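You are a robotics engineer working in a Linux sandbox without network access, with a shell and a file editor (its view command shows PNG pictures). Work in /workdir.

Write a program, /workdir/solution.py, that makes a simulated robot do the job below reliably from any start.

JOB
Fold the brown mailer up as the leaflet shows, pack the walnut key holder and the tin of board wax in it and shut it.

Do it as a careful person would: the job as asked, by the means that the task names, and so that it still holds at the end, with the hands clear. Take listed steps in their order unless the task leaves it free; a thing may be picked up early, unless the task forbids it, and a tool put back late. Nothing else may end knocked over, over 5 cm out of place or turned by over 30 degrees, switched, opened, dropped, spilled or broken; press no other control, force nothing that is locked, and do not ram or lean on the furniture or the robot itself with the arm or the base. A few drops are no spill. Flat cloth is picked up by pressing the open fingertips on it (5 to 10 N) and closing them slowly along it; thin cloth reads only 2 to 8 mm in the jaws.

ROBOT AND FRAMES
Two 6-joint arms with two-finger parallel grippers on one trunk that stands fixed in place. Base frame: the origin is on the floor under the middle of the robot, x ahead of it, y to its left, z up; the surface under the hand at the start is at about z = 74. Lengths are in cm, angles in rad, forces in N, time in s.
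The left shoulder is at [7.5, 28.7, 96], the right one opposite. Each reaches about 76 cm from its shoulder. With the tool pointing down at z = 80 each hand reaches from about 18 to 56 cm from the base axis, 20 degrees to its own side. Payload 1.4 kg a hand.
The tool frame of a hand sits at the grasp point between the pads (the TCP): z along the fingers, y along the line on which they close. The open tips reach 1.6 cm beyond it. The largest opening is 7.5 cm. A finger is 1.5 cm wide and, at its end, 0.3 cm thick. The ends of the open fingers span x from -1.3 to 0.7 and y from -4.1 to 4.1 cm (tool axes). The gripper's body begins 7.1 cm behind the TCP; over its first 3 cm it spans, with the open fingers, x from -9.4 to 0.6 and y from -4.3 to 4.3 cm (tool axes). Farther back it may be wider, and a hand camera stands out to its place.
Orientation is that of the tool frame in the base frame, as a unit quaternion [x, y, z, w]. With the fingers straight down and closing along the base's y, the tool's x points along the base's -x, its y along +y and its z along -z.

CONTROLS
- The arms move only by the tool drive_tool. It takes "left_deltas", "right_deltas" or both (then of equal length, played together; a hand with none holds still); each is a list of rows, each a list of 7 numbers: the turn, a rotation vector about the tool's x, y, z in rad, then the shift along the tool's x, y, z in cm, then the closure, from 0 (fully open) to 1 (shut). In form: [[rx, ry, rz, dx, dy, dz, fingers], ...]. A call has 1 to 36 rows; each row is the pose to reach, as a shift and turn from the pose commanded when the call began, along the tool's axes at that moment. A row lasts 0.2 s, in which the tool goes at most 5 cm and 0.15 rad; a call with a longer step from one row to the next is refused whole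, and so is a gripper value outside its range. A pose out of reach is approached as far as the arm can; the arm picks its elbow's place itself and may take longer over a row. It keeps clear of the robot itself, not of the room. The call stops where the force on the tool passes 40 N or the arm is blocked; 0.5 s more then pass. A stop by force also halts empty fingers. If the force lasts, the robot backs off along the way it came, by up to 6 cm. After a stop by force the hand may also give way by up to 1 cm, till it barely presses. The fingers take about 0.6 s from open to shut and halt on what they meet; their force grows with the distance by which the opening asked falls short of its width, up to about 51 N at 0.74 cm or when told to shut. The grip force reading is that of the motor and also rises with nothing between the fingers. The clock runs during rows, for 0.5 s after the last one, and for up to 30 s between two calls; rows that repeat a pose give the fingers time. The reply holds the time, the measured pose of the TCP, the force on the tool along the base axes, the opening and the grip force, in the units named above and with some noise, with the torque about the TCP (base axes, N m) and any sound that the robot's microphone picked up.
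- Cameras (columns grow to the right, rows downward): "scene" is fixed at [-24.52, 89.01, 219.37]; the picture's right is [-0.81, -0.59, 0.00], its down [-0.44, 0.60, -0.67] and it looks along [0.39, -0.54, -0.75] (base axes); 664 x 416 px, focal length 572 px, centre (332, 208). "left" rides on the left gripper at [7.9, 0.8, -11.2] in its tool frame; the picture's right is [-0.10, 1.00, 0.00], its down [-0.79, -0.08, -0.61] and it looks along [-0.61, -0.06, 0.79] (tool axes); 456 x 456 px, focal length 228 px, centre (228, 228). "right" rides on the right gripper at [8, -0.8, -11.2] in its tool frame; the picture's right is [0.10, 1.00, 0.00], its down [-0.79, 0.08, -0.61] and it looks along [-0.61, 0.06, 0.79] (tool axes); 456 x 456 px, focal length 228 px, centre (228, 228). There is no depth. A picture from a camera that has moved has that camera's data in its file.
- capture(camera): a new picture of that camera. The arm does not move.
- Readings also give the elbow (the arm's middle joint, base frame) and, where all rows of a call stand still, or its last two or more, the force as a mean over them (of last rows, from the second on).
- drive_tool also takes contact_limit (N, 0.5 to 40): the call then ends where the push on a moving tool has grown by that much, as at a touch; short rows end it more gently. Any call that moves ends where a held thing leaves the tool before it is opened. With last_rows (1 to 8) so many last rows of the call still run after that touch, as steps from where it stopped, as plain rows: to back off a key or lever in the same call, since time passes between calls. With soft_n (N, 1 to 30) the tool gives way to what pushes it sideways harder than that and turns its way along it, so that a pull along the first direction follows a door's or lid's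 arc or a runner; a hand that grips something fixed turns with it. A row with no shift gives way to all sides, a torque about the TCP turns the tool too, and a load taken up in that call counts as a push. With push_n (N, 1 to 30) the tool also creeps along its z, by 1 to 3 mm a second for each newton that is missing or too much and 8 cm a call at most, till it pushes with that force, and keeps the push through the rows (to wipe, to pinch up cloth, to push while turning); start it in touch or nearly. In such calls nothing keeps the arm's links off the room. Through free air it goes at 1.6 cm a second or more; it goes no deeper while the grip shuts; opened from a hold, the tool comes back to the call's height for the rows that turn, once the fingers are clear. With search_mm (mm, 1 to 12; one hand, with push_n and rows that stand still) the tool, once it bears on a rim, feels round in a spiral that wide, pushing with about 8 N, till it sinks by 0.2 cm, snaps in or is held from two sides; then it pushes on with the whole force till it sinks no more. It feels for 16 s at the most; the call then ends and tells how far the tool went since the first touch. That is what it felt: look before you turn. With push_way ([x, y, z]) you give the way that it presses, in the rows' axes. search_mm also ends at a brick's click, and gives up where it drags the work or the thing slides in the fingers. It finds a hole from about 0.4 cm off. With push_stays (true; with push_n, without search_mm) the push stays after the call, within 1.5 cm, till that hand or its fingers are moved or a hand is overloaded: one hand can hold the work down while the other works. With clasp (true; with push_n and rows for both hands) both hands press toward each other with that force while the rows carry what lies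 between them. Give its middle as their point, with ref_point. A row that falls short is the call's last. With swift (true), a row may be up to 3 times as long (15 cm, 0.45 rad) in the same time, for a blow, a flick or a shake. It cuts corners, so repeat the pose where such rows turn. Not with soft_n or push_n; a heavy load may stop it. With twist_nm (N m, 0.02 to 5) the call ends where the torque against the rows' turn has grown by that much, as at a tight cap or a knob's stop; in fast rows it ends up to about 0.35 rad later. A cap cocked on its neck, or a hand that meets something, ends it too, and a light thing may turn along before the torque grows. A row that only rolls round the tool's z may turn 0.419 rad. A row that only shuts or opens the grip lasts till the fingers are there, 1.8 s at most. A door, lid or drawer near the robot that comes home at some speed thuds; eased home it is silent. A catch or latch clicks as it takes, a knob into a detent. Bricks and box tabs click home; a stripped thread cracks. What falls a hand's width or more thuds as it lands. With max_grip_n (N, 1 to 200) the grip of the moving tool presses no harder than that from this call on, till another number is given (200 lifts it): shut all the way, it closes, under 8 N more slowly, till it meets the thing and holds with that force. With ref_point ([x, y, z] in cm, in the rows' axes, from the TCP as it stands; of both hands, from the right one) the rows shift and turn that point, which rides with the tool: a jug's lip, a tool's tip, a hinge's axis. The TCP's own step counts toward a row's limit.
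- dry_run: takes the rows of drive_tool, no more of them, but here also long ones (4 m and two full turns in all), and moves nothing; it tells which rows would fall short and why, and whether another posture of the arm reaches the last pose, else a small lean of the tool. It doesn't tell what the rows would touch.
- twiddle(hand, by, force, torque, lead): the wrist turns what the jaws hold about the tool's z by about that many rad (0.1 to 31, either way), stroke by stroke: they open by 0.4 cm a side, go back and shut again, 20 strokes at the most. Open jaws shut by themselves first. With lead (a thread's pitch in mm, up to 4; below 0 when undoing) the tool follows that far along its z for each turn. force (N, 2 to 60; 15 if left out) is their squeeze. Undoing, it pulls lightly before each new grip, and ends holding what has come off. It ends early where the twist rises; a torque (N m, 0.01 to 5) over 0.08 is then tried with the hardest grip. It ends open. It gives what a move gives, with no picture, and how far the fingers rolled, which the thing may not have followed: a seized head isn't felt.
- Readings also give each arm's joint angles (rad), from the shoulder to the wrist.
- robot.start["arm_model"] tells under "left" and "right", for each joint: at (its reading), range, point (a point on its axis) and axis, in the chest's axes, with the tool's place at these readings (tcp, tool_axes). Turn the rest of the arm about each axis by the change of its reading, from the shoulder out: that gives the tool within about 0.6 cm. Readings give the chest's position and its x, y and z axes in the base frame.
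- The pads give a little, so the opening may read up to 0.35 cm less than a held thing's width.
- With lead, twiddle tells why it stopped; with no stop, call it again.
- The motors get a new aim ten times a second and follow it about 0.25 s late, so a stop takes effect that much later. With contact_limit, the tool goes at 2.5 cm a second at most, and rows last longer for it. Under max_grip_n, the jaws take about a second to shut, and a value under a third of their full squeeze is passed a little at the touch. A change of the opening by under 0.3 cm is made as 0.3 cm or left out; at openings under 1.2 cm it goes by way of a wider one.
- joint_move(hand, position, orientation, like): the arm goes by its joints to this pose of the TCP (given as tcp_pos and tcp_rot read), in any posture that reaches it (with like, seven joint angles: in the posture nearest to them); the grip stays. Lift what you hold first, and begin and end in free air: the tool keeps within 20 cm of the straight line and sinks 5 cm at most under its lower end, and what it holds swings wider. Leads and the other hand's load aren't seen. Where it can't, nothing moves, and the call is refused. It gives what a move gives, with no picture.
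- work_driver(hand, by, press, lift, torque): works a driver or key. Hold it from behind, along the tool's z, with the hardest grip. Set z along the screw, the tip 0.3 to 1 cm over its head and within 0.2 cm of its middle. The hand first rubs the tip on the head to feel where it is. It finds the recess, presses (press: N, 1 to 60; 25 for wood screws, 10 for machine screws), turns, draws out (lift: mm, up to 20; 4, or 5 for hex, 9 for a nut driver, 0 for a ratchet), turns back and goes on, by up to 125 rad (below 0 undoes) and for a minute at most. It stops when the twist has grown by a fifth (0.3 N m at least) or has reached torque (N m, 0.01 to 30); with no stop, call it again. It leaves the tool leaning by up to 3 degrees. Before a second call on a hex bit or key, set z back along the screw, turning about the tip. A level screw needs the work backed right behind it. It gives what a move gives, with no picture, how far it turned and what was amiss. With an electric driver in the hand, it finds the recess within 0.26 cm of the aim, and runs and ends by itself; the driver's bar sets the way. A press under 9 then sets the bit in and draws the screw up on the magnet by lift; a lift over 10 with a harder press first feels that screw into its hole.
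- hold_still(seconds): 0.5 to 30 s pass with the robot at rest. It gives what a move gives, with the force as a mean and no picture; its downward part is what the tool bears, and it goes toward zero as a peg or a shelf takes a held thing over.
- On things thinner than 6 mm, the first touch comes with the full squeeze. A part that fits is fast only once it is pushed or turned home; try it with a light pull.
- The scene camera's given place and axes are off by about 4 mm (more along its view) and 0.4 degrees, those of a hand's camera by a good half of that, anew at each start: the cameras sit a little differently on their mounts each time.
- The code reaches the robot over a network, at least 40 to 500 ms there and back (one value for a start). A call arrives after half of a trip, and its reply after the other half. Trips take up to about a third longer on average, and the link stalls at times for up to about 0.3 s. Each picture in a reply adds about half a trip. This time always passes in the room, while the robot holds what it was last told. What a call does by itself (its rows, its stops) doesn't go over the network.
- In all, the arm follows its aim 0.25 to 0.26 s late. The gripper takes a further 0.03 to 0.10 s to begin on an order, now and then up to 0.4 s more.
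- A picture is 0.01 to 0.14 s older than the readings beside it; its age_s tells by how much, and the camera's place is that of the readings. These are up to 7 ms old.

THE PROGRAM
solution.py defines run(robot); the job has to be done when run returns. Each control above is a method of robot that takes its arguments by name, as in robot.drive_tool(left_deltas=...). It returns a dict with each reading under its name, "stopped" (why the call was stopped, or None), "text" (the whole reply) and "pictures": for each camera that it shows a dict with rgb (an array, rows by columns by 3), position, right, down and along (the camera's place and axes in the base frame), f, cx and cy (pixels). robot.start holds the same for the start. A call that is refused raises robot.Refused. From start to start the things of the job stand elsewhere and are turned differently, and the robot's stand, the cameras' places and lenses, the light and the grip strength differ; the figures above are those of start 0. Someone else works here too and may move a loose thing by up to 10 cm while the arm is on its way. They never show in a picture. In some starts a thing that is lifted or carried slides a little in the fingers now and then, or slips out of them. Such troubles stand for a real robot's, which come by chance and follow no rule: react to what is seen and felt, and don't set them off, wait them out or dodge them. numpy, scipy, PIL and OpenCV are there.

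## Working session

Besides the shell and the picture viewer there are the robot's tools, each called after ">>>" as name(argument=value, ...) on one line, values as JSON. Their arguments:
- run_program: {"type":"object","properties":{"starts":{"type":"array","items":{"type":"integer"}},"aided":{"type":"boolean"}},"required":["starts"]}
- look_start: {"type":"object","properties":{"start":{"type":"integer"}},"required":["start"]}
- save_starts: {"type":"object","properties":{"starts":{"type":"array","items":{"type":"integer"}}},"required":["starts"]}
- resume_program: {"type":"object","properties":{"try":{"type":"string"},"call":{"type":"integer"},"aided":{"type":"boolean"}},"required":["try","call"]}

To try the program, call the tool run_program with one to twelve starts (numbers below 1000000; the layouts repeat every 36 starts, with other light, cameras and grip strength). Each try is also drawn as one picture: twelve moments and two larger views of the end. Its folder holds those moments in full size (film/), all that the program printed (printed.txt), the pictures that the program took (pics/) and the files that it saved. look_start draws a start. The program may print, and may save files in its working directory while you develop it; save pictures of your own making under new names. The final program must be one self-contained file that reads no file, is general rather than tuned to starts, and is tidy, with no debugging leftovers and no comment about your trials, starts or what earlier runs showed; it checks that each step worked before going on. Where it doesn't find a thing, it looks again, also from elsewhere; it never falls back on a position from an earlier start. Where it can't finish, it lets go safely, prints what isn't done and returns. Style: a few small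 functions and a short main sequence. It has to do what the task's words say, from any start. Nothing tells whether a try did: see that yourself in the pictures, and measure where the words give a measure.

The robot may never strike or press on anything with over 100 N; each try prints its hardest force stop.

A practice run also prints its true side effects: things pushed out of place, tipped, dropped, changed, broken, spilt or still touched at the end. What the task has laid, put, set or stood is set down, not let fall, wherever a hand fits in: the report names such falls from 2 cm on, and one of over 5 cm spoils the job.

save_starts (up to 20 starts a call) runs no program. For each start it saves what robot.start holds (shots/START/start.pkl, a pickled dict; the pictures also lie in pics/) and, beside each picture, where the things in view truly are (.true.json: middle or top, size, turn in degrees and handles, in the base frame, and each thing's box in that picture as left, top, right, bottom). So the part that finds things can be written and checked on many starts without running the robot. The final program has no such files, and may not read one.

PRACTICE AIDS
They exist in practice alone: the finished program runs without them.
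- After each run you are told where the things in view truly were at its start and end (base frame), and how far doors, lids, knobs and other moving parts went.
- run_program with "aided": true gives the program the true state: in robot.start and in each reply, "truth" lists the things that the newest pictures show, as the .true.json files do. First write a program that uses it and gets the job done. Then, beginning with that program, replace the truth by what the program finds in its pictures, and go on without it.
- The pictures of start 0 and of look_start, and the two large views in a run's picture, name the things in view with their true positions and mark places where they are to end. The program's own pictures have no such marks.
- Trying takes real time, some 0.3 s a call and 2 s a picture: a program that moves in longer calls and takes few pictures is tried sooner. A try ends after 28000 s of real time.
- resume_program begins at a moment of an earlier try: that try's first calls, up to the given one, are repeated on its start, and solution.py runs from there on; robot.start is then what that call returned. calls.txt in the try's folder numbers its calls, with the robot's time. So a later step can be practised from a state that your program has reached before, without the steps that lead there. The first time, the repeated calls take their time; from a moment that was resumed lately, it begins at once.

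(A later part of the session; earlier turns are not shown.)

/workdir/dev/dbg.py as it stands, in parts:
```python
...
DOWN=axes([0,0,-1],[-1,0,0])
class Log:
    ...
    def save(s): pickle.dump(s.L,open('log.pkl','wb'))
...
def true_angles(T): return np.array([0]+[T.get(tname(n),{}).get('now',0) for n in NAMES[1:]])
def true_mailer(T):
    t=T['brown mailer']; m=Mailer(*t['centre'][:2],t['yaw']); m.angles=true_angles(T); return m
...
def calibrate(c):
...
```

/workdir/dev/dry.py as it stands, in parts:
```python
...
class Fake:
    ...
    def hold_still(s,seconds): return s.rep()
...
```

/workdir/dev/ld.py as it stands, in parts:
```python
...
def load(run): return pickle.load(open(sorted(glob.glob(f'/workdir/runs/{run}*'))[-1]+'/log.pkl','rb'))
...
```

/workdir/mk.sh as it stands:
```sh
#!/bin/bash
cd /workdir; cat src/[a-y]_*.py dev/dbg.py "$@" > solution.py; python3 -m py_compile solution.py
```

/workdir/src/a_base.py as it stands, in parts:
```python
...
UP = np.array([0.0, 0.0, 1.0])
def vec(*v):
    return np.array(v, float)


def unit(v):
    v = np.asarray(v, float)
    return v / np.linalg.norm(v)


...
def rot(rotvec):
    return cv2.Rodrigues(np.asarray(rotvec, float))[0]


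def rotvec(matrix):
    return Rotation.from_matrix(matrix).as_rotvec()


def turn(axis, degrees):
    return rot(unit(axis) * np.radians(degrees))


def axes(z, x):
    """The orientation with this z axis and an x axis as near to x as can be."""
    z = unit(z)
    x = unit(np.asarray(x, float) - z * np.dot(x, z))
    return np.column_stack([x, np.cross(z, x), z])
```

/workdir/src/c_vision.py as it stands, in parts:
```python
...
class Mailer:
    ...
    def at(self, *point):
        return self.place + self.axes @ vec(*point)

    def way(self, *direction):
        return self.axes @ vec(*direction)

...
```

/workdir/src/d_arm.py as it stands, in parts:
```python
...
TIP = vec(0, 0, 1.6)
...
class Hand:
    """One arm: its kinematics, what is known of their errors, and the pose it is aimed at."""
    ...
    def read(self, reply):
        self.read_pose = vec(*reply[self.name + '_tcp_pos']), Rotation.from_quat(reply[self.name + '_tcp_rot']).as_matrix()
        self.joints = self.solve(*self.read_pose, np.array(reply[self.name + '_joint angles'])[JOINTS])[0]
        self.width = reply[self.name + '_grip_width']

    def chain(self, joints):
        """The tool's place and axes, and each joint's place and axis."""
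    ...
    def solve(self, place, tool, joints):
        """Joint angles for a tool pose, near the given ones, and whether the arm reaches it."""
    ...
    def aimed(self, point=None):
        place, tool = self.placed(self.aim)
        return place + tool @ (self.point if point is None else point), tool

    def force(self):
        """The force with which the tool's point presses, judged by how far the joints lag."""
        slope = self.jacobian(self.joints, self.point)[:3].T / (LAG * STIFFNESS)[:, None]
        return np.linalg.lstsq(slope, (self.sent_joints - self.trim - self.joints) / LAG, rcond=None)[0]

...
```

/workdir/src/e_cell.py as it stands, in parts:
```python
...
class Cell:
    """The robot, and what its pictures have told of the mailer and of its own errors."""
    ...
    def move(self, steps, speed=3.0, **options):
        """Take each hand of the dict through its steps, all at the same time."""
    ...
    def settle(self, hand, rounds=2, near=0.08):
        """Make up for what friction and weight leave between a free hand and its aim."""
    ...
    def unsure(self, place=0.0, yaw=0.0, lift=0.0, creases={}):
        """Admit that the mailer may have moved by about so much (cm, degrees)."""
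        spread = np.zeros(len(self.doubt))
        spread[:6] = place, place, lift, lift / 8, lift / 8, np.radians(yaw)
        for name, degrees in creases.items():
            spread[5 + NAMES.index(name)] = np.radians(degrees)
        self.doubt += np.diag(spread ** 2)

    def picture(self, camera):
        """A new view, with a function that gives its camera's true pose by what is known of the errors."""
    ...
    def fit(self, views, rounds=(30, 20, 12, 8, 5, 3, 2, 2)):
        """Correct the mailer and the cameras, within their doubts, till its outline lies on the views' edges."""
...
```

>>> run_program(starts=[15], aided=true)

```text
start 15: the program ran to its end; ended at 156 s after 94 calls; force stops 0; side effects: order box front is still touched; picture: runs/031_start15/film.png
truly, at the start (base frame, cm): brown mailer middle [34.7, 0.8, 74.1], turned -89.0 degrees; walnut key holder middle [31.0, 39.1, 74.9], turned -78.0 degrees; brown mailer inside top [35.1, 0.8, 74.3], turned -89.0 degrees; tin of board wax middle [40.9, -32.3, 74.9], turned 20.0 degrees; brown mailer left wall top middle [34.5, 17.3, 74.1], turned to 0.0 degrees (shut 90.0, open 0.0); brown mailer left inner wall middle [34.5, 20.7, 74.1], turned to 0.0 degrees (shut 90.0, open 0.0); brown mailer left outer wall middle [34.5, 13.8, 74.1], turned to -0.0 degrees (shut 90.0, open 0.0); brown mailer left back ear middle [43.5, 13.0, 74.1], turned to 0.0 degrees (shut 90.0, open 0.0); brown mailer left front ear middle [25.6, 12.8, 74.1], turned to -0.0 degrees (shut 90.0, open 0.0); brown mailer right outer wall middle [34.8, -12.2, 74.1], turned to -0.0 degrees (shut 90.0, open 0.0); brown mailer right front ear middle [25.9, -11.4, 74.1], turned to -0.0 degrees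 (shut 90.0, open 0.0); brown mailer right wall top middle [34.8, -15.7, 74.1], turned to 0.0 degrees (shut 90.0, open 0.0); brown mailer right inner wall middle [34.9, -19.1, 74.1], turned to 0.0 degrees (shut 90.0, open 0.0); brown mailer left lid wing middle [52.6, 12.0, 74.1], turned to 0.0 degrees (shut 90.0, open 0.0); brown mailer right back ear middle [43.7, -11.2, 74.1], turned to 0.0 degrees (shut 90.0, open 0.0); brown mailer back wall middle [43.7, 0.9, 74.1], turned to -0.0 degrees (shut 90.0, open 0.0)
truly, at the end (base frame, cm): brown mailer middle [34.8, 0.5, 74.1], turned -89.0 degrees; walnut key holder middle [31.0, 39.1, 74.9], turned -78.0 degrees; brown mailer inside top [35.2, 0.5, 74.3], turned -89.0 degrees; tin of board wax middle [40.9, -32.3, 74.9], turned 20.0 degrees; brown mailer front wall middle [26.9, 0.3, 76.5], turned to 49.4 degrees (shut 90.0, open 0.0); brown mailer left front ear middle [26.7, 12.4, 76.4], turned to 0.0 degrees (shut 90.0, open 0.0); brown mailer left outer wall middle [34.6, 13.5, 74.2], turned to 0.0 degrees (shut 90.0, open 0.0); brown mailer right front ear middle [27.2, -11.8, 76.4], turned to -0.0 degrees (shut 90.0, open 0.0); brown mailer back wall middle [43.9, 0.7, 74.1], turned to -0.0 degrees (shut 90.0, open 0.0); brown mailer right outer wall middle [35.1, -12.5, 74.2], turned to 0.1 degrees (shut 90.0, open 0.0); brown mailer left back ear middle [43.5, 12.8, 74.2], turned to 0.1 degrees (shut 90.0, open 0.0); brown mailer right wall top middle [35.2, -16.0, 74.2], turned to -0.0 degrees (shut 90.0, open 0.0); brown mailer right back ear middle [44.0, -11.5, 74.2], turned to 0.0 degrees (shut 90.0, open 0.0); brown mailer right inner wall middle [35.3, -19.4, 74.2], turned to -0.0 degrees (shut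 90.0, open 0.0); brown mailer lid middle [52.8, 0.9, 74.2], turned to 0.0 degrees (shut 90.0, open 0.0); brown mailer left lid wing middle [52.6, 11.9, 74.2], turned to 0.0 degrees (shut 90.0, open 0.0)
truly, parts that move: brown mailer left wall top turns from 90 (shut) to 0 (open) degrees: 0 at the start, 0 to 0 on the way, -0 at the end; brown mailer left inner wall turns from 90 (shut) to 0 (open) degrees: 0 at the start, 0 to 0 on the way, -0 at the end; brown mailer left outer wall turns from 90 (shut) to 0 (open) degrees: -0 at the start, -0 to 0.5 on the way, 0 at the end; brown mailer left back ear turns from 90 (shut) to 0 (open) degrees: 0 at the start, 0 to 0.1 on the way, 0.1 at the end; brown mailer left front ear turns from 90 (shut) to 0 (open) degrees: -0 at the start, -0 to -0 on the way, 0 at the end; brown mailer right outer wall turns from 90 (shut) to 0 (open) degrees: -0 at the start, -0 to 0.2 on the way, 0.1 at the end; brown mailer right front ear turns from 90 (shut) to 0 (open) degrees: -0 at the start, -0 to -0 on the way, -0 at the end; brown mailer right wall top turns from 90 (shut) to 0 (open) degrees: 0 at the start, -0.1 to 0 on the way, -0 at the end
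cal [-0.29  0.24  0.28  1.36 -1.37 -2.65] [-0.16 -0.12  0.43 -0.68 -1.92  1.83] [ 0.11  0.21 -0.21] [-0.19 -0.05 -0.1 ]
first 12.4 [-11.56   2.66][-5.76  0.16] w6.31 g11.2
 rest 6.1 [-12.98   0.58][-5.52  0.84] w7.46 g0.0
squeezed 6.4 [-12.24  -0.22][-5.53  0.04] w6.72 g5.0 turned 30.5 [-11.68   2.45][-6.19  0.17] w5.95 g5.8 [ 0.13  0.02 -8.8 ]
 rest 10.1 [-12.86   0.57][-5.41  0.79] w7.45 g0.0
squeezed 10.3 [-12.14  -0.16][-5.52  0.1 ] w6.62 g6.9 turned 29.4 [-11.69   2.44][-6.14  0.18] w5.99 g5.8 [ 0.12  0.01 -8.72]
 rest 11.0 [-12.79   0.58][-5.3   0.82] w7.49 g0.1
squeezed 11.3 [-12.15  -0.13][-5.61  0.11] w6.55 g5.1 turned 35.9 [-11.56   2.49][-6.13  0.23] w5.88 g10.7 [-0.06  0.17 -9.35]
 rest 13.5 [-12.94   0.53][-5.48  0.74] w7.46 g0.0
squeezed 13.6 [-12.08  -0.15][-5.41  0.11] w6.68 g6.5 turned 36.9 [-11.55   2.44][-6.14  0.25] w5.83 g10.9 [ 0.07 -0.02 -8.96]
 rest 15.3 [-12.91   0.53][-5.41  0.76] w7.5 g0.2
squeezed 15.6 [-12.01  -0.14][-5.72  0.11] w6.29 g5.3 turned 41.3 [-11.43   2.48][-6.17  0.27] w5.7 g7.8 [ 0.18  0.2  -9.75]
 rest 17.6 [-12.94   0.49][-5.45  0.7 ] w7.5 g0.1
squeezed 17.8 [-11.93  -0.13][-5.4   0.14] w6.54 g5.8 turned 44.3 [-11.24   2.52][-6.38  0.51] w5.26 g17.7 [ 0.1  -0.   -9.97]
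 rest 20.1 [-12.65   0.41][-5.41  0.63] w7.24 g0.2
squeezed 20.2 [-11.79  -0.15][-5.36  0.11] w6.44 g5.8 turned 45.0 [-11.27   2.32][-6.1   0.26] w5.57 g11.4 [ 0.14 -0.04 -7.78]
 rest 21.1 [-12.98   0.48][-5.52  0.71] w7.46 g0.1
squeezed 22.2 [-11.83  -0.05][-5.89  0.15] w5.95 g4.8 turned 49.4 [-10.99   2.55][-6.31  0.56] w5.09 g13.6 [  0.04   0.38 -10.14]
```

```bash
cd /workdir; cat > exp/e6.py <<'E'
def run(robot):
    robot=Log(robot)
    try: go(robot)
    finally: robot.save()
def go(robot):
    c=Cell(robot); m=c.mailer=true_mailer(robot.T)
    calibrate(c); H=c.left; G=c.right
    def look(u=.3):
        v=[c.picture(H.name),c.picture(G.name)]; m.angles=true_angles(robot.T); c.unsure(u,u*3); c.fit(v); return round(m.angles[1],1)
    c.move({c.right:[dict(at=vec(36,-25,90),tool=axes((0,.5,-1),(-1,0,0)))]})
    u=-4
    R=axes(m.way(0,.035,-1),m.way(-1,0,0)); s=np.sign(R[:,1]@m.way(0,1,0))
    c.move({H:[dict(at=m.at(u,-5.3,3),tool=R,point=(0,s*3.75,1.6),gap=7.5,rows=5)]},max_grip_n=200); look()
    c.move({H:[dict(at=m.at(u,-5.3,.6))]},1); c.settle(H)
    P=(0,0,-22)
    c.move({H:[dict(at=m.at(u,-5.3,.15)),dict(point=(0,s,1.6),push=P,rows=5)]},.5)
    c.move({H:[dict(gap=0,push=P,rows=2)]},max_grip_n=16)
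    c.move({H:[dict(point=(0,s*(H.width/2+.2),1.6),push=P,rows=4)]})
    c.move({H:[dict(tool=turn(m.way(-1,0,0),25)@R,push=P)]},1); a1=look(); print('first',a1)
    c.move({H:[dict(gap=7.5,rows=4),dict(at=H.aimed()[0]+[0,0,4])]},max_grip_n=200); H.trim[:]=0
    R=axes(m.way(.3,1,-.75),m.way(-1,0,0))
    c.move({H:[dict(at=m.at(u,-14,5),tool=R,point=(0,-s*3.9,1.6))],G:[dict(at=m.at(5,3,4),tool=axes(m.way(-.7,.2,-1),m.way(0,-1,0)),point=TIP,gap=0)]}); print('rest',look())
    c.move({G:[dict(at=m.at(5,3,.15)),dict(push=(0,0,-8),rows=3)],H:[dict(at=m.at(u,-13.5,.1))]},1)
    def wall(a,r,n=0): a=np.radians(a); return m.at(u,-5.9-r*np.cos(a)+n*np.sin(a),r*np.sin(a)+n*np.cos(a))
    c.move({H:[dict(at=m.at(u,-11,.1))]},1); print('under',look())
    cur=10
    for a in (30,45,60,75,90,90,105,120,135,150,165):
        c.move({H:[dict(at=wall(b,4.5,-.2)) for b in np.linspace(cur,a,8)]},2); held=look(); F=m.axes.T@H.force()
        cur=max(10,a*.55-15)
        c.move({H:[dict(at=wall(b,4.5,-.2)) for b in np.linspace(a,cur,5)]},2); rest=look()
        robot.hold_still(seconds=10); r2=look()
        print(a,'held',held,'rest',rest,r2,'F',F,'tilt',robot.T['brown mailer']['tilt'],robot.T['brown mailer']['centre'],m.place)
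E
./mk.sh exp/e6.py; python3 dev/dry.py 15 | tail -5
```

```text
120 held 0.0 rest 0.0 0.0 F [-0. -0. -0.] tilt 0 [34.7, 0.8, 74.1] [34.7   0.8  74.15]
135 held 0.0 rest 0.0 0.0 F [-0. -0. -0.] tilt 0 [34.7, 0.8, 74.1] [34.7   0.8  74.15]
150 held 0.0 rest 0.0 0.0 F [-0. -0. -0.] tilt 0 [34.7, 0.8, 74.1] [34.7   0.8  74.15]
165 held 0.0 rest 0.0 0.0 F [-0. -0. -0.] tilt 0 [34.7, 0.8, 74.1] [34.7   0.8  74.15]
dry time 84.20000000000002
```

>>> run_program(starts=[15], aided=true)

```text
start 15: the program crashed; ended at 46 s after 27 calls; force stops 0; side effects: none; picture: runs/032_start15/film.png
truly, at the start (base frame, cm): brown mailer middle [34.7, 0.8, 74.1], turned -89.0 degrees; walnut key holder middle [31.0, 39.1, 74.9], turned -78.0 degrees; brown mailer inside top [35.1, 0.8, 74.3], turned -89.0 degrees; tin of board wax middle [40.9, -32.3, 74.9], turned 20.0 degrees; brown mailer left wall top middle [34.5, 17.3, 74.1], turned to 0.0 degrees (shut 90.0, open 0.0); brown mailer left inner wall middle [34.5, 20.7, 74.1], turned to 0.0 degrees (shut 90.0, open 0.0); brown mailer left outer wall middle [34.5, 13.8, 74.1], turned to -0.0 degrees (shut 90.0, open 0.0); brown mailer left back ear middle [43.5, 13.0, 74.1], turned to 0.0 degrees (shut 90.0, open 0.0); brown mailer left front ear middle [25.6, 12.8, 74.1], turned to -0.0 degrees (shut 90.0, open 0.0); brown mailer right outer wall middle [34.8, -12.2, 74.1], turned to -0.0 degrees (shut 90.0, open 0.0); brown mailer right front ear middle [25.9, -11.4, 74.1], turned to -0.0 degrees (shut 90.0, open 0.0); brown mailer right wall top middle [34.8, -15.7, 74.1], turned to 0.0 degrees (shut 90.0, open 0.0); brown mailer right inner wall middle [34.9, -19.1, 74.1], turned to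 0.0 degrees (shut 90.0, open 0.0); brown mailer left lid wing middle [52.6, 12.0, 74.1], turned to 0.0 degrees (shut 90.0, open 0.0); brown mailer right back ear middle [43.7, -11.2, 74.1], turned to 0.0 degrees (shut 90.0, open 0.0); brown mailer back wall middle [43.7, 0.9, 74.1], turned to -0.0 degrees (shut 90.0, open 0.0)
truly, at the end (base frame, cm): brown mailer middle [34.5, 0.7, 74.2], turned -89.0 degrees; walnut key holder middle [31.0, 39.1, 74.9], turned -78.0 degrees; brown mailer inside top [34.9, 0.7, 74.3], turned -89.0 degrees; tin of board wax middle [40.9, -32.3, 74.9], turned 20.0 degrees; brown mailer right outer wall middle [34.6, -12.3, 74.2], turned to 0.0 degrees (shut 90.0, open 0.0); brown mailer front wall middle [25.5, 0.6, 74.5], turned to 7.3 degrees (shut 90.0, open 0.0); brown mailer right back ear middle [43.5, -11.3, 74.2], turned to 0.0 degrees (shut 90.0, open 0.0); brown mailer right wall top middle [34.7, -15.8, 74.2], turned to 0.0 degrees (shut 90.0, open 0.0); brown mailer left front ear middle [25.4, 12.7, 74.5], turned to 0.0 degrees (shut 90.0, open 0.0); brown mailer back wall middle [43.5, 0.8, 74.2], turned to -0.0 degrees (shut 90.0, open 0.0); brown mailer right inner wall middle [34.7, -19.2, 74.2], turned to 0.0 degrees (shut 90.0, open 0.0); brown mailer right front ear middle [25.7, -11.5, 74.5], turned to 0.0 degrees (shut 90.0, open 0.0); brown mailer left outer wall middle [34.3, 13.7, 74.2], turned to 0.0 degrees (shut 90.0, open 0.0); brown mailer right lid wing middle [52.6, -10.1, 74.2], turned to 0.0 degrees (shut 90.0, open 0.0); brown mailer left wall top middle [34.3, 17.2, 74.2], turned to 0.0 degrees (shut 90.0, open 0.0); brown mailer lid middle [52.4, 0.9, 74.1], turned to 0.0 degrees (shut 90.0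, open 0.0)
truly, parts that move: brown mailer left wall top turns from 90 (shut) to 0 (open) degrees: 0 at the start, 0 to 0 on the way, 0 at the end; brown mailer left inner wall turns from 90 (shut) to 0 (open) degrees: 0 at the start, 0 to 0 on the way, 0 at the end; brown mailer left outer wall turns from 90 (shut) to 0 (open) degrees: -0 at the start, -0 to 0.1 on the way, 0 at the end; brown mailer left back ear turns from 90 (shut) to 0 (open) degrees: 0 at the start, 0 to 0 on the way, 0 at the end; brown mailer left front ear turns from 90 (shut) to 0 (open) degrees: -0 at the start, -0 to -0 on the way, 0 at the end; brown mailer right outer wall turns from 90 (shut) to 0 (open) degrees: -0 at the start, -0 to -0 on the way, 0 at the end; brown mailer right front ear turns from 90 (shut) to 0 (open) degrees: -0 at the start, -0 to -0 on the way, 0 at the end; brown mailer right wall top turns from 90 (shut) to 0 (open) degrees: 0 at the start, 0 to 0 on the way, 0 at the end
cal [-0.3   0.25  0.26  1.34 -1.36 -2.64] [-0.18 -0.11  0.41 -0.69 -1.96  1.79] [ 0.11  0.21 -0.21] [-0.19 -0.05 -0.1 ]
first 7.3
Traceback (most recent call last):
  File "solution.py", line 576, in run
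    try: go(robot)
         ~~^^^^^^^
  File "solution.py", line 595, in go
    c.move({H:[dict(at=m.at(u,-14,5),tool=R,point=(0,-s*3.9,1.6))],G:[dict(at=m.at(5,3,4),tool=axes(m.way(-.7,.2,-1),m.way(0,-1,0)),point=TIP,gap=0)]}); print('rest',look())
    ~~~~~~^^^^^^^^^^^^^^^^^^^^^^^^^^^^^^^^^^^^^^^^^^^^^^^^^^^^^^^^^^^^^^^^^^^^^^^^^^^^^^^^^^^^^^^^^^^^^^^^^^^^^^^^^^^^^^^^^^^^^^^^^^^^^^^^^^^^^^^^^^^^^
  File "solution.py", line 447, in move
    raise Stuck(reply['stopped'] or [line for line in reply['text'].split('\n') if 'out of reach' in line][0])
<run_path>.Stuck: left hand out of reach, approached as far as the arm can: row 8 (row 8: the arm would meet the robot's body; short by 0.7 cm and 0.14 rad)
```

```bash
cd /workdir; sed -i 's/R=axes(m.way(.3,1,-.75),m.way(-1,0,0))/R=axes(m.way(.6,.8,-.75),m.way(-.8,.6,0))/' exp/e6.py; ./mk.sh exp/e6.py; python3 dev/dry.py 9 | tail -3
```

```text
150 held 0.0 rest 0.0 0.0 F [-0. -0. -0.] tilt 0 [44.8, 1.3, 74.1] [44.8   1.3  74.15]
165 held 0.0 rest 0.0 0.0 F [-0. -0. -0.] tilt 0 [44.8, 1.3, 74.1] [44.8   1.3  74.15]
dry time 84.60000000000002
```

>>> run_program(starts=[9], aided=true)

```text
start 9: the program crashed; ended at 47 s after 30 calls; force stops 0; side effects: order box is still touched; picture: runs/033_start9/film.png
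truly, at the start (base frame, cm): brown mailer middle [44.8, 1.3, 74.1], turned -76.0 degrees; walnut key holder middle [42.8, 35.0, 74.9], turned 156.0 degrees; brown mailer inside top [45.2, 1.4, 74.3], turned -76.0 degrees; tin of board wax middle [42.3, -29.7, 74.9], turned 151.0 degrees; brown mailer left front ear middle [33.3, 10.9, 74.1], turned to -0.0 degrees (shut 90.0, open 0.0); brown mailer right front ear middle [39.1, -12.6, 74.1], turned to -0.0 degrees (shut 90.0, open 0.0); brown mailer left outer wall middle [41.7, 13.9, 74.1], turned to -0.0 degrees (shut 90.0, open 0.0); brown mailer left wall top middle [40.9, 17.3, 74.1], turned to 0.0 degrees (shut 90.0, open 0.0); brown mailer left inner wall middle [40.1, 20.6, 74.1], turned to 0.0 degrees (shut 90.0, open 0.0); brown mailer front wall middle [36.1, -0.9, 74.1], turned to 0.0 degrees (shut 90.0, open 0.0); brown mailer right outer wall middle [48.0, -11.3, 74.1], turned to -0.0 degrees (shut 90.0, open 0.0); brown mailer right wall top middle [48.8, -14.7, 74.1], turned to 0.0 degrees (shut 90.0, open 0.0); brown mailer left back ear middle [50.6, 15.2, 74.1], turned to 0.0 degrees (shut 90.0, open 0.0); brown mailer right inner wall middle [49.6, -18.1, 74.1], turned to 0.0 degrees (shut 90.0, open 0.0); brown mailer back wall middle [53.6, 3.5, 74.1], turned to -0.0 degrees (shut 90.0, open 0.0); brown mailer right back ear middle [56.4, -8.3, 74.1], turned to 0.0 degrees (shut 90.0, open 0.0)
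truly, at the end (base frame, cm): brown mailer middle [44.7, 1.2, 74.1], turned -76.0 degrees; walnut key holder middle [42.8, 35.0, 74.9], turned 156.0 degrees; brown mailer inside top [45.1, 1.3, 74.3], turned -76.0 degrees; tin of board wax middle [42.3, -29.7, 74.9], turned 151.0 degrees; brown mailer front wall middle [36.0, -0.9, 74.5], turned to 6.7 degrees (shut 90.0, open 0.0); brown mailer right outer wall middle [47.8, -11.4, 74.2], turned to 0.0 degrees (shut 90.0, open 0.0); brown mailer right back ear middle [56.3, -8.4, 74.2], turned to 0.0 degrees (shut 90.0, open 0.0); brown mailer back wall middle [53.5, 3.4, 74.1], turned to -0.0 degrees (shut 90.0, open 0.0); brown mailer left front ear middle [33.2, 10.9, 74.5], turned to 0.0 degrees (shut 90.0, open 0.0); brown mailer right wall top middle [48.7, -14.8, 74.2], turned to -0.0 degrees (shut 90.0, open 0.0); brown mailer right front ear middle [39.0, -12.7, 74.5], turned to 0.0 degrees (shut 90.0, open 0.0); brown mailer right inner wall middle [49.5, -18.1, 74.2], turned to -0.0 degrees (shut 90.0, open 0.0); brown mailer right lid wing middle [64.9, -5.1, 74.2], turned to 0.0 degrees (shut 90.0, open 0.0); brown mailer left outer wall middle [41.6, 13.9, 74.2], turned to 0.0 degrees (shut 90.0, open 0.0); brown mailer lid middle [62.1, 5.6, 74.2], turned to 0.0 degrees (shut 90.0, open 0.0); brown mailer left wall top middle [40.7, 17.2, 74.2], turned to -0.0 degrees (shut 90.0, open 0.0)
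truly, parts that move: brown mailer left front ear turns from 90 (shut) to 0 (open) degrees: -0 at the start, -0 to -0 on the way, 0 at the end; brown mailer right front ear turns from 90 (shut) to 0 (open) degrees: -0 at the start, -0 to -0 on the way, 0 at the end; brown mailer left outer wall turns from 90 (shut) to 0 (open) degrees: -0 at the start, -0 to -0 on the way, 0 at the end; brown mailer left wall top turns from 90 (shut) to 0 (open) degrees: 0 at the start, 0 to 0 on the way, -0 at the end; brown mailer left inner wall turns from 90 (shut) to 0 (open) degrees: 0 at the start, 0 to 0 on the way, -0 at the end; brown mailer front wall turns from 90 (shut) to 0 (open) degrees: 0 at the start, 0 to 25.2 on the way, 6.7 at the end; brown mailer right outer wall turns from 90 (shut) to 0 (open) degrees: -0 at the start, -0 to -0 on the way, 0 at the end; brown mailer right wall top turns from 90 (shut) to 0 (open) degrees: 0 at the start, 0 to 0 on the way, -0 at the end
cal [-0.16  0.2   0.05  0.19 -1.65 -5.6 ] [-0.06 -0.02  0.23 -0.1  -1.11  1.7 ] [0.04 0.04 0.07] [ 0.09 -0.1  -0.53]
first 25.2
rest 6.7
Traceback (most recent call last):
  File "solution.py", line 576, in run
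    try: go(robot)
         ~~^^^^^^^
  File "solution.py", line 596, in go
    c.move({G:[dict(at=m.at(5,3,.15)),dict(push=(0,0,-8),rows=3)],H:[dict(at=m.at(u,-13.5,.1))]},1)
    ~~~~~~^^^^^^^^^^^^^^^^^^^^^^^^^^^^^^^^^^^^^^^^^^^^^^^^^^^^^^^^^^^^^^^^^^^^^^^^^^^^^^^^^^^^^^^^^
  File "solution.py", line 447, in move
    raise Stuck(reply['stopped'] or [line for line in reply['text'].split('\n') if 'out of reach' in line][0])
<run_path>.Stuck: left hand out of reach, approached as far as the arm can: row 5 (row 5: the arm would meet the robot's body; short by 0.4 cm and 0.0 rad)
```

```bash
cd /workdir; ls runs/033_start9/film runs/032_start15/film; python3 - <<'E'
import cv2,glob,numpy as np
a=[cv2.imread(sorted(glob.glob(f'runs/{r}/film/*'))[-1]) for r in('033_start9','032_start15')]
print([x.shape for x in a])
E
```

```text
runs/032_start15/film:
00_0s.png
01_6s.png
02_11s.png
03_11s.png
04_17s.png
05_24s.png
06_29s.png
07_35s.png
08_40s.png
09_40s.png
10_46s.png
11_46s.png

runs/033_start9/film:
00_0s.png
01_5s.png
02_5s.png
03_10s.png
04_16s.png
05_22s.png
06_22s.png
07_33s.png
08_38s.png
09_45s.png
10_45s.png
11_47s.png
[(400, 640, 3), (400, 640, 3)]
```

View /workdir/runs/033_start9/film.png

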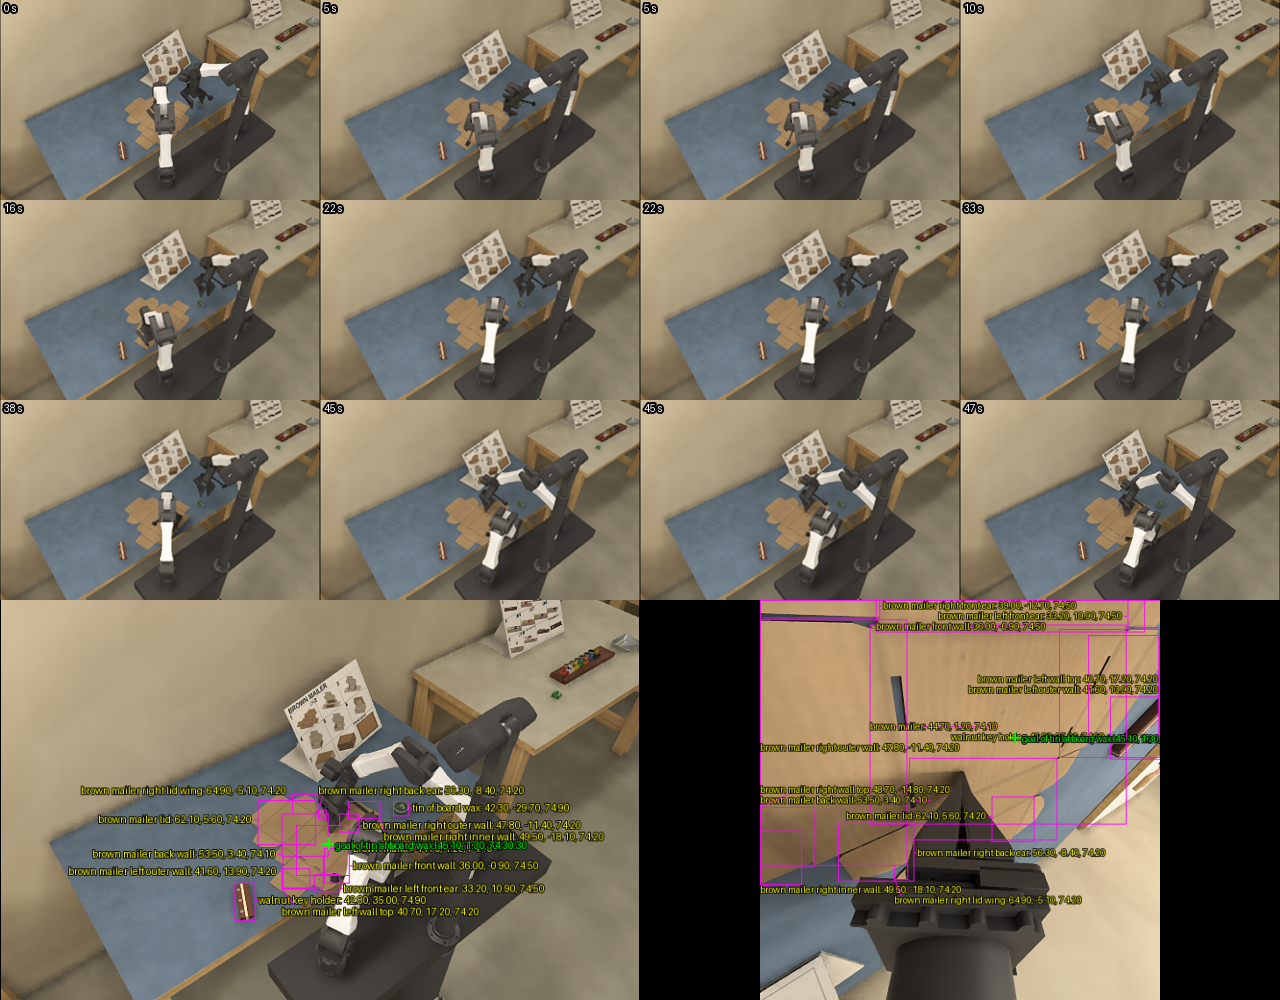

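```bash
cd /workdir; cat > exp/e7.py <<'E'
import time
def run(robot):
    c=Cell(robot); L,R=c.left,c.right
    c.move({L:[dict(at=vec(36,25,90),tool=DOWN)],R:[dict(at=vec(36,-25,90),tool=DOWN)]})
    def rows(h,poses):
        p,F=h.sent
        return [np.r_[rotvec(F.T@T),F.T@(a-p),0].tolist() for a,T in poses]
    t=time.time()
    r=robot.dry_run(left_deltas=rows(L,[(vec(x,10,80),DOWN) for x in (30,26,22,18,14,10,22,30)])); print(r['text'],r.keys())
    r=robot.dry_run(left_deltas=rows(L,[(vec(36,y,80),DOWN) for y in (20,12,8,4,0,12)]),right_deltas=rows(R,[(vec(36,-y,80),DOWN) for y in (20,12,8,4,0,12)])); print(r['text'])
    r=robot.dry_run(left_deltas=rows(L,[(vec(36,y,80),DOWN) for y in (20,)])); print(r['text'])
    print(time.time()-t)
E
./mk.sh exp/e7.py
```

```text
(no output)
```

>>> run_program(starts=[15])

```text
start 15: the program ran to its end; ended at 3 s after 4 calls; force stops 0; side effects: none; picture: runs/034_start15/film.png
truly, at the start (base frame, cm): brown mailer middle [34.7, 0.8, 74.1], turned -89.0 degrees; walnut key holder middle [31.0, 39.1, 74.9], turned -78.0 degrees; brown mailer inside top [35.1, 0.8, 74.3], turned -89.0 degrees; tin of board wax middle [40.9, -32.3, 74.9], turned 20.0 degrees; brown mailer left wall top middle [34.5, 17.3, 74.1], turned to 0.0 degrees (shut 90.0, open 0.0); brown mailer left inner wall middle [34.5, 20.7, 74.1], turned to 0.0 degrees (shut 90.0, open 0.0); brown mailer left outer wall middle [34.5, 13.8, 74.1], turned to -0.0 degrees (shut 90.0, open 0.0); brown mailer left back ear middle [43.5, 13.0, 74.1], turned to 0.0 degrees (shut 90.0, open 0.0); brown mailer left front ear middle [25.6, 12.8, 74.1], turned to -0.0 degrees (shut 90.0, open 0.0); brown mailer right outer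 wall middle [34.8, -12.2, 74.1], turned to -0.0 degrees (shut 90.0, open 0.0); brown mailer right front ear middle [25.9, -11.4, 74.1], turned to -0.0 degrees (shut 90.0, open 0.0); brown mailer right wall top middle [34.8, -15.7, 74.1], turned to 0.0 degrees (shut 90.0, open 0.0); brown mailer right inner wall middle [34.9, -19.1, 74.1], turned to 0.0 degrees (shut 90.0, open 0.0); brown mailer left lid wing middle [52.6, 12.0, 74.1], turned to 0.0 degrees (shut 90.0, open 0.0); brown mailer right back ear middle [43.7, -11.2, 74.1], turned to 0.0 degrees (shut 90.0, open 0.0); brown mailer back wall middle [43.7, 0.9, 74.1], turned to -0.0 degrees (shut 90.0, open 0.0)
truly, at the end (base frame, cm): brown mailer middle [34.7, 0.8, 74.1], turned -89.0 degrees; walnut key holder middle [31.0, 39.1, 74.9], turned -78.0 degrees; brown mailer inside top [35.1, 0.8, 74.3], turned -89.0 degrees; tin of board wax middle [40.9, -32.3, 74.9], turned 20.0 degrees; brown mailer left inner wall middle [34.5, 20.7, 74.1], turned to 0.0 degrees (shut 90.0, open 0.0); brown mailer right inner wall middle [34.9, -19.1, 74.1], turned to 0.0 degrees (shut 90.0, open 0.0); brown mailer left wall top middle [34.5, 17.3, 74.1], turned to 0.0 degrees (shut 90.0, open 0.0); brown mailer right wall top middle [34.8, -15.7, 74.1], turned to 0.0 degrees (shut 90.0, open 0.0); brown mailer left outer wall middle [34.5, 13.8, 74.1], turned to -0.0 degrees (shut 90.0, open 0.0); brown mailer right outer wall middle [34.8, -12.2, 74.1], turned to -0.0 degrees (shut 90.0, open 0.0); brown mailer left back ear middle [43.5, 13.0, 74.1], turned to 0.0 degrees (shut 90.0, open 0.0); brown mailer right back ear middle [43.7, -11.2, 74.1], turned to 0.0 degrees (shut 90.0, open 0.0); brown mailer left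 front ear middle [25.6, 12.8, 74.1], turned to -0.0 degrees (shut 90.0, open 0.0); brown mailer right front ear middle [25.9, -11.4, 74.1], turned to -0.0 degrees (shut 90.0, open 0.0); brown mailer left lid wing middle [52.6, 12.0, 74.1], turned to 0.0 degrees (shut 90.0, open 0.0); brown mailer right lid wing middle [52.8, -10.1, 74.1], turned to 0.0 degrees (shut 90.0, open 0.0)
truly, parts that move: brown mailer left wall top turns from 90 (shut) to 0 (open) degrees: 0 at the start, 0 to 0 on the way, 0 at the end; brown mailer left inner wall turns from 90 (shut) to 0 (open) degrees: 0 at the start, 0 to 0 on the way, 0 at the end; brown mailer left outer wall turns from 90 (shut) to 0 (open) degrees: -0 at the start, -0 to -0 on the way, -0 at the end; brown mailer left back ear turns from 90 (shut) to 0 (open) degrees: 0 at the start, 0 to 0 on the way, 0 at the end; brown mailer left front ear turns from 90 (shut) to 0 (open) degrees: -0 at the start, -0 to -0 on the way, -0 at the end; brown mailer right outer wall turns from 90 (shut) to 0 (open) degrees: -0 at the start, -0 to -0 on the way, -0 at the end; brown mailer right front ear turns from 90 (shut) to 0 (open) degrees: -0 at the start, -0 to -0 on the way, -0 at the end; brown mailer right wall top turns from 90 (shut) to 0 (open) degrees: 0 at the start, 0 to 0 on the way, 0 at the end
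left hand would fall short: row 5, 6, 7 (row 5: the arm would meet the robot's body; short by 3.1 cm and 0.0 rad; another posture of the arm reaches the last pose) dict_keys(['stopped', 'text', 'left hand would fall short', 'pictures'])
left hand would fall short: row 4, 5 (row 4: the arm would meet the other arm; short by 3.0 cm and 0.0 rad; another posture of the arm reaches the last pose)
right hand would fall short: row 4, 5 (row 4: the arm would meet the other arm; short by 4.1 cm and 0.0 rad; another posture of the arm reaches the last pose)
every row is in reach
0.6954813003540039
```

```bash
cd /workdir; cat > exp/e7.py <<'E'
import re
def run(robot):
    c=Cell(robot); L,R=c.left,c.right; rng=np.random.default_rng(0)
    c.move({L:[dict(at=vec(36,28,90),tool=DOWN)],R:[dict(at=vec(36,-28,90),tool=DOWN)]})
    def rows(h,poses,g):
        p,F=h.sent
        return [np.r_[rotvec(F.T@T),F.T@(a-p),g].tolist() for a,T in poses]
    def pick(h,a,b):
        while 1:
            az=rng.uniform(0,360); lean=rng.uniform(0,80); d=vec(np.cos(np.radians(az)),np.sin(np.radians(az)),0)
            T=turn(np.cross(UP,d),lean)@turn(UP,rng.uniform(-150,150))@DOWN
            q=h.sent_joints; p,F=h.sent; ok=True; sp=rotvec(T@F.T)
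            for k in np.linspace(0,1,6)[1:]:
                q,ok=h.solve(p+(a-p)*k,rot(sp*k)@F,q)
                if not ok: break
            if not ok: continue
            qs=[q]
            for k in np.linspace(0,1,7)[1:]:
                q,ok=h.solve(a+(b-a)*k,T,q)
                if not ok: break
                qs.append(q)
            if len(qs)>=5: return T,a+(b-a)*(len(qs)-1)/6,qs
    out=[]
    for i in range(500):
        a=vec(rng.uniform(36,42),rng.uniform(0,28),rng.uniform(74,92)); b=a+vec(-30,rng.uniform(-8,8),0)
        T,b,qs=pick(L,a,b)
        r=robot.dry_run(left_deltas=rows(L,[(a,T),(b,T)],0)); out.append(('body',a,b,T,qs,r['text']))
    for i in range(1300):
        x=rng.uniform(28,46); y=rng.uniform(-6,6); P={}
        for h in (L,R):
            a=vec(x+rng.uniform(-7,7),y-h.side*22,rng.uniform(75,88)); b=a+vec(0,h.side*26,0); T,b,qs=pick(h,a,b); P[h.name]=(a,b,T,qs)
        r=robot.dry_run(**{h.name+'_deltas':rows(h,[(P[h.name][0],P[h.name][2]),(P[h.name][1],P[h.name][2])],0) for h in(L,R)}); out.append(('two',P,r['text']))
    pickle.dump(out,open('probe.pkl','wb'))
E
./mk.sh exp/e7.py
```

```text
(no output)
```

>>> run_program(starts=[15], aided=true)

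```text
start 15: the program ran to its end; ended at 495 s after 1801 calls; force stops 0; side effects: none; picture: runs/035_start15/film.png
truly, at the start (base frame, cm): brown mailer middle [34.7, 0.8, 74.1], turned -89.0 degrees; walnut key holder middle [31.0, 39.1, 74.9], turned -78.0 degrees; brown mailer inside top [35.1, 0.8, 74.3], turned -89.0 degrees; tin of board wax middle [40.9, -32.3, 74.9], turned 20.0 degrees; brown mailer left wall top middle [34.5, 17.3, 74.1], turned to 0.0 degrees (shut 90.0, open 0.0); brown mailer left inner wall middle [34.5, 20.7, 74.1], turned to 0.0 degrees (shut 90.0, open 0.0); brown mailer left outer wall middle [34.5, 13.8, 74.1], turned to -0.0 degrees (shut 90.0, open 0.0); brown mailer left back ear middle [43.5, 13.0, 74.1], turned to 0.0 degrees (shut 90.0, open 0.0); brown mailer left front ear middle [25.6, 12.8, 74.1], turned to -0.0 degrees (shut 90.0, open 0.0); brown mailer right outer wall middle [34.8, -12.2, 74.1], turned to -0.0 degrees (shut 90.0, open 0.0); brown mailer right front ear middle [25.9, -11.4, 74.1], turned to -0.0 degrees (shut 90.0, open 0.0); brown mailer right wall top middle [34.8, -15.7, 74.1], turned to 0.0 degrees (shut 90.0, open 0.0); brown mailer right inner wall middle [34.9, -19.1, 74.1], turned to 0.0 degrees (shut 90.0, open 0.0); brown mailer left lid wing middle [52.6, 12.0, 74.1], turned to 0.0 degrees (shut 90.0, open 0.0); brown mailer right back ear middle [43.7, -11.2, 74.1], turned to 0.0 degrees (shut 90.0, open 0.0); brown mailer back wall middle [43.7, 0.9, 74.1], turned to -0.0 degrees (shut 90.0, open 0.0)
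truly, at the end (base frame, cm): brown mailer middle [34.7, 0.8, 74.1], turned -89.0 degrees; walnut key holder middle [31.0, 39.1, 74.9], turned -78.0 degrees; brown mailer inside top [35.1, 0.8, 74.3], turned -89.0 degrees; tin of board wax middle [40.9, -32.3, 74.9], turned 20.0 degrees; brown mailer left inner wall middle [34.5, 20.7, 74.1], turned to 0.0 degrees (shut 90.0, open 0.0); brown mailer right inner wall middle [34.9, -19.1, 74.1], turned to 0.0 degrees (shut 90.0, open 0.0); brown mailer left wall top middle [34.5, 17.3, 74.1], turned to 0.0 degrees (shut 90.0, open 0.0); brown mailer right wall top middle [34.8, -15.7, 74.1], turned to 0.0 degrees (shut 90.0, open 0.0); brown mailer left outer wall middle [34.5, 13.8, 74.1], turned to -0.0 degrees (shut 90.0, open 0.0); brown mailer right outer wall middle [34.8, -12.2, 74.1], turned to -0.0 degrees (shut 90.0, open 0.0); brown mailer left back ear middle [43.5, 13.0, 74.1], turned to 0.0 degrees (shut 90.0, open 0.0); brown mailer right back ear middle [43.7, -11.2, 74.1], turned to 0.0 degrees (shut 90.0, open 0.0); brown mailer left front ear middle [25.6, 12.8, 74.1], turned to -0.0 degrees (shut 90.0, open 0.0); brown mailer right front ear middle [25.9, -11.4, 74.1], turned to -0.0 degrees (shut 90.0, open 0.0); brown mailer left lid wing middle [52.6, 12.0, 74.1], turned to 0.0 degrees (shut 90.0, open 0.0); brown mailer right lid wing middle [52.8, -10.1, 74.1], turned to 0.0 degrees (shut 90.0, open 0.0)
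truly, parts that move: brown mailer left wall top turns from 90 (shut) to 0 (open) degrees: 0 at the start, 0 to 0 on the way, 0 at the end; brown mailer left inner wall turns from 90 (shut) to 0 (open) degrees: 0 at the start, 0 to 0 on the way, 0 at the end; brown mailer left outer wall turns from 90 (shut) to 0 (open) degrees: -0 at the start, -0 to -0 on the way, -0 at the end; brown mailer left back ear turns from 90 (shut) to 0 (open) degrees: 0 at the start, 0 to 0 on the way, 0 at the end; brown mailer left front ear turns from 90 (shut) to 0 (open) degrees: -0 at the start, -0 to -0 on the way, -0 at the end; brown mailer right outer wall turns from 90 (shut) to 0 (open) degrees: -0 at the start, -0 to -0 on the way, -0 at the end; brown mailer right front ear turns from 90 (shut) to 0 (open) degrees: -0 at the start, -0 to -0 on the way, -0 at the end; brown mailer right wall top turns from 90 (shut) to 0 (open) degrees: 0 at the start, 0 to 0 on the way, 0 at the end
```

```bash
cd /workdir; cat > dev/cfit.py <<'E'
exec(open('/workdir/dev/ld.py').read())
import re,collections
from scipy.optimize import least_squares
D=pickle.load(open('runs/035_start15/probe.pkl','rb'))
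st=pickle.load(open('shots/15/start.pkl','rb')); H={n:Hand(st,n) for n in('left','right')}
def parse(t,n):
    m=re.search(n+r' hand would fall short: row ([\d, ]+) \(row (\d+): ([^;]*); short by ([\d.]+) cm and ([\d.]+) rad',t)
    return m and (int(m[2]),m[3],float(m[4]),float(m[5]))
def links(h,q):
    p,F,pv,hg=h.chain(q); return p,F,pv,hg
def stop(h,a,b,T,qs,s):
    p=b+unit(a-b)*s; k=int(round((1-s/np.linalg.norm(a-b))*(len(qs)-1))); return h.solve(p,T,qs[max(k,0)])[0]
cnt=collections.Counter(); B=[];W=[]
for d in D:
    if d[0]=='body':
        r=parse(d[-1],'left'); cnt['body',r and r[:2], r and r[3]>0]+=1
        if r and r[0]==2 and 'body' in r[1] and r[3]<=.01: B.append(links(H['left'],stop(H['left'],*d[1:5],r[2])))
    else:
        r={n:parse(d[-1],n) for n in H}; cnt['two',*[x and (x[:2],x[3]>0.02) for x in r.values()]]+=1
        if all(x and x[0]==2 and 'other' in x[1] and x[3]<=.01 for x in r.values()):
            W.append([links(H[n],stop(H[n],*d[1][n],r[n][2])) for n in H]+[[r[n][2]/np.linalg.norm(d[1][n][0]-d[1][n][1]) for n in H]])
for k,v in cnt.most_common(14): print(v,k)
print(len(B),len(W)); print(np.array([w[2] for w in W[:12]]).T)
pickle.dump((B,W),open('dev/cfit.pkl','wb'))
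E
python3 dev/cfit.py
```

```text
915 ('two', ((2, 'the arm would meet the other arm'), False), ((2, 'the arm would meet the other arm'), False))
456 ('body', (2, "the arm would meet the robot's body"), False)
283 ('two', None, None)
42 ('body', None, None)
24 ('two', None, ((1, "the arm would meet the robot's body"), True))
22 ('two', ((1, "the arm would meet the robot's body"), True), None)
17 ('two', ((2, 'the arm would meet the other arm'), False), None)
12 ('two', ((2, 'the arm would meet the other arm'), False), ((1, "the arm would meet the robot's body"), True))
10 ('two', ((1, "the arm would meet the robot's body"), True), ((2, 'the arm would meet the other arm'), False))
4 ('two', None, ((2, 'the arm would meet the other arm'), False))
3 ('two', None, ((2, "the arm would meet the robot's body"), False))
2 ('two', None, ((1, "the arm would meet the robot's body"), False))
2 ('two', ((1, "the arm would meet the robot's body"), False), None)
2 ('two', ((2, 'the arm would meet the other arm'), False), ((2, "the arm would meet the robot's body"), False))
456 915
[[0.08 0.58 0.14 0.25 0.13 0.5  0.36 0.12 0.38 0.31 0.08 0.05]
 [0.04 0.54 0.21 0.26 0.21 0.46 0.3  0.13 0.38 0.28 0.09 0.05]]
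```

```bash
cd /workdir; cat > dev/cfit2.py <<'E'
import pickle,numpy as np
from scipy.optimize import least_squares
np.set_printoptions(precision=1,suppress=True,linewidth=200)
B,W=pickle.load(open('dev/cfit.pkl','rb'))
def pack(L): return [np.array([l[i] for l in L]) for i in range(4)]
B=pack(B); WL=pack([w[0] for w in W]); WR=pack([w[1] for w in W])
T0=np.array([[0,3.9,1,1],[0,-3.9,1,1],[-2,4.5,-3,2],[-2,-4.5,-3,2],[-4.4,3,-8.5,4],[-4.4,-3,-8.5,4],[-8,3,-8,2.5],[-8,-3,-8,2.5],[-4.4,0,-13,4],[8,.8,-12,3],[4,0,-14,2.5],[-4.4,0,-18,4]],float)
def spheres(L,P,side):
    p,F,pv,hg=L; T=P[:len(T0)*4].reshape(-1,4); rr=P[len(T0)*4:len(T0)*4+5]
    c=p[:,None]+np.einsum('nij,kj->nki',F,T[:,:3]*[1,side,1]); r=list(T[:,3])
    e=[pv[:,2],pv[:,2]*.67+pv[:,3]*.33,pv[:,2]*.33+pv[:,3]*.67,pv[:,3],pv[:,4]]
    return np.concatenate([c,np.stack(e,1)],1),np.r_[r,rr]
def dists(P):
    c,r=spheres(B,P,1); X,Z0,Z1,px,pr=P[-5:]
    slab=np.hypot(np.maximum(c[...,0]-X,0),np.maximum(np.maximum(Z0-c[...,2],c[...,2]-Z1),0))-r
    pole=np.hypot(c[...,0]-px,c[...,1])-pr-r
    a,ra=spheres(WL,P,1); b,rb=spheres(WR,P,-1)
    d=np.linalg.norm(a[:,:,None]-b[:,None],axis=3)-ra[:,None]-rb
    return np.minimum(slab,pole).min(1),d.min((1,2))
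P0=np.r_[T0.ravel(),[4,3.5,3.5,4,4],[8,84,88,0,3]]
f=lambda P:np.r_[np.concatenate(dists(P)),.15*(P-P0)]
s=least_squares(f,P0,loss='soft_l1',f_scale=.5,max_nfev=40); P=s.x
print(P[:len(T0)*4].reshape(-1,4),P[len(T0)*4:])
for d in dists(P): print(np.percentile(d,[2,10,25,50,75,90,98]))
np.save('dev/coll.npy',P)
E
time python3 dev/cfit2.py
```

```text
[[-11.6 -15.4  -5.3  -0.3]
 [ -0.6 -16.1  27.    0. ]
 [  4.8  18.4  24.8   0. ]
 [ -0.5 -13.   -2.8  -0.8]
 [ -2.9  14.8  -7.8  -2.2]
 [ -3.8 -12.9  -9.6  -1.7]
 [ -8.7   4.4  -4.6   0.2]
 [-18.6  -7.   -6.7  -0.5]
 [ -4.4   0.2 -13.8   3.1]
 [  8.5   1.7 -10.9   1.7]
 [  7.8 -11.3 -12.1  -0.9]
 [ -4.    0.2 -15.5   4. ]] [ 6.3  3.2  4.4  5.1  4.6 57.5 44.3 73.   6.9 -1.7]
[-0.2 -0.  -0.  -0.  -0.  -0.   0.3]
[-2.1 -1.3 -0.6  0.   0.6  1.3  2.3]
real	0m26.508s
user	0m24.686s
sys	0m5.051s
```

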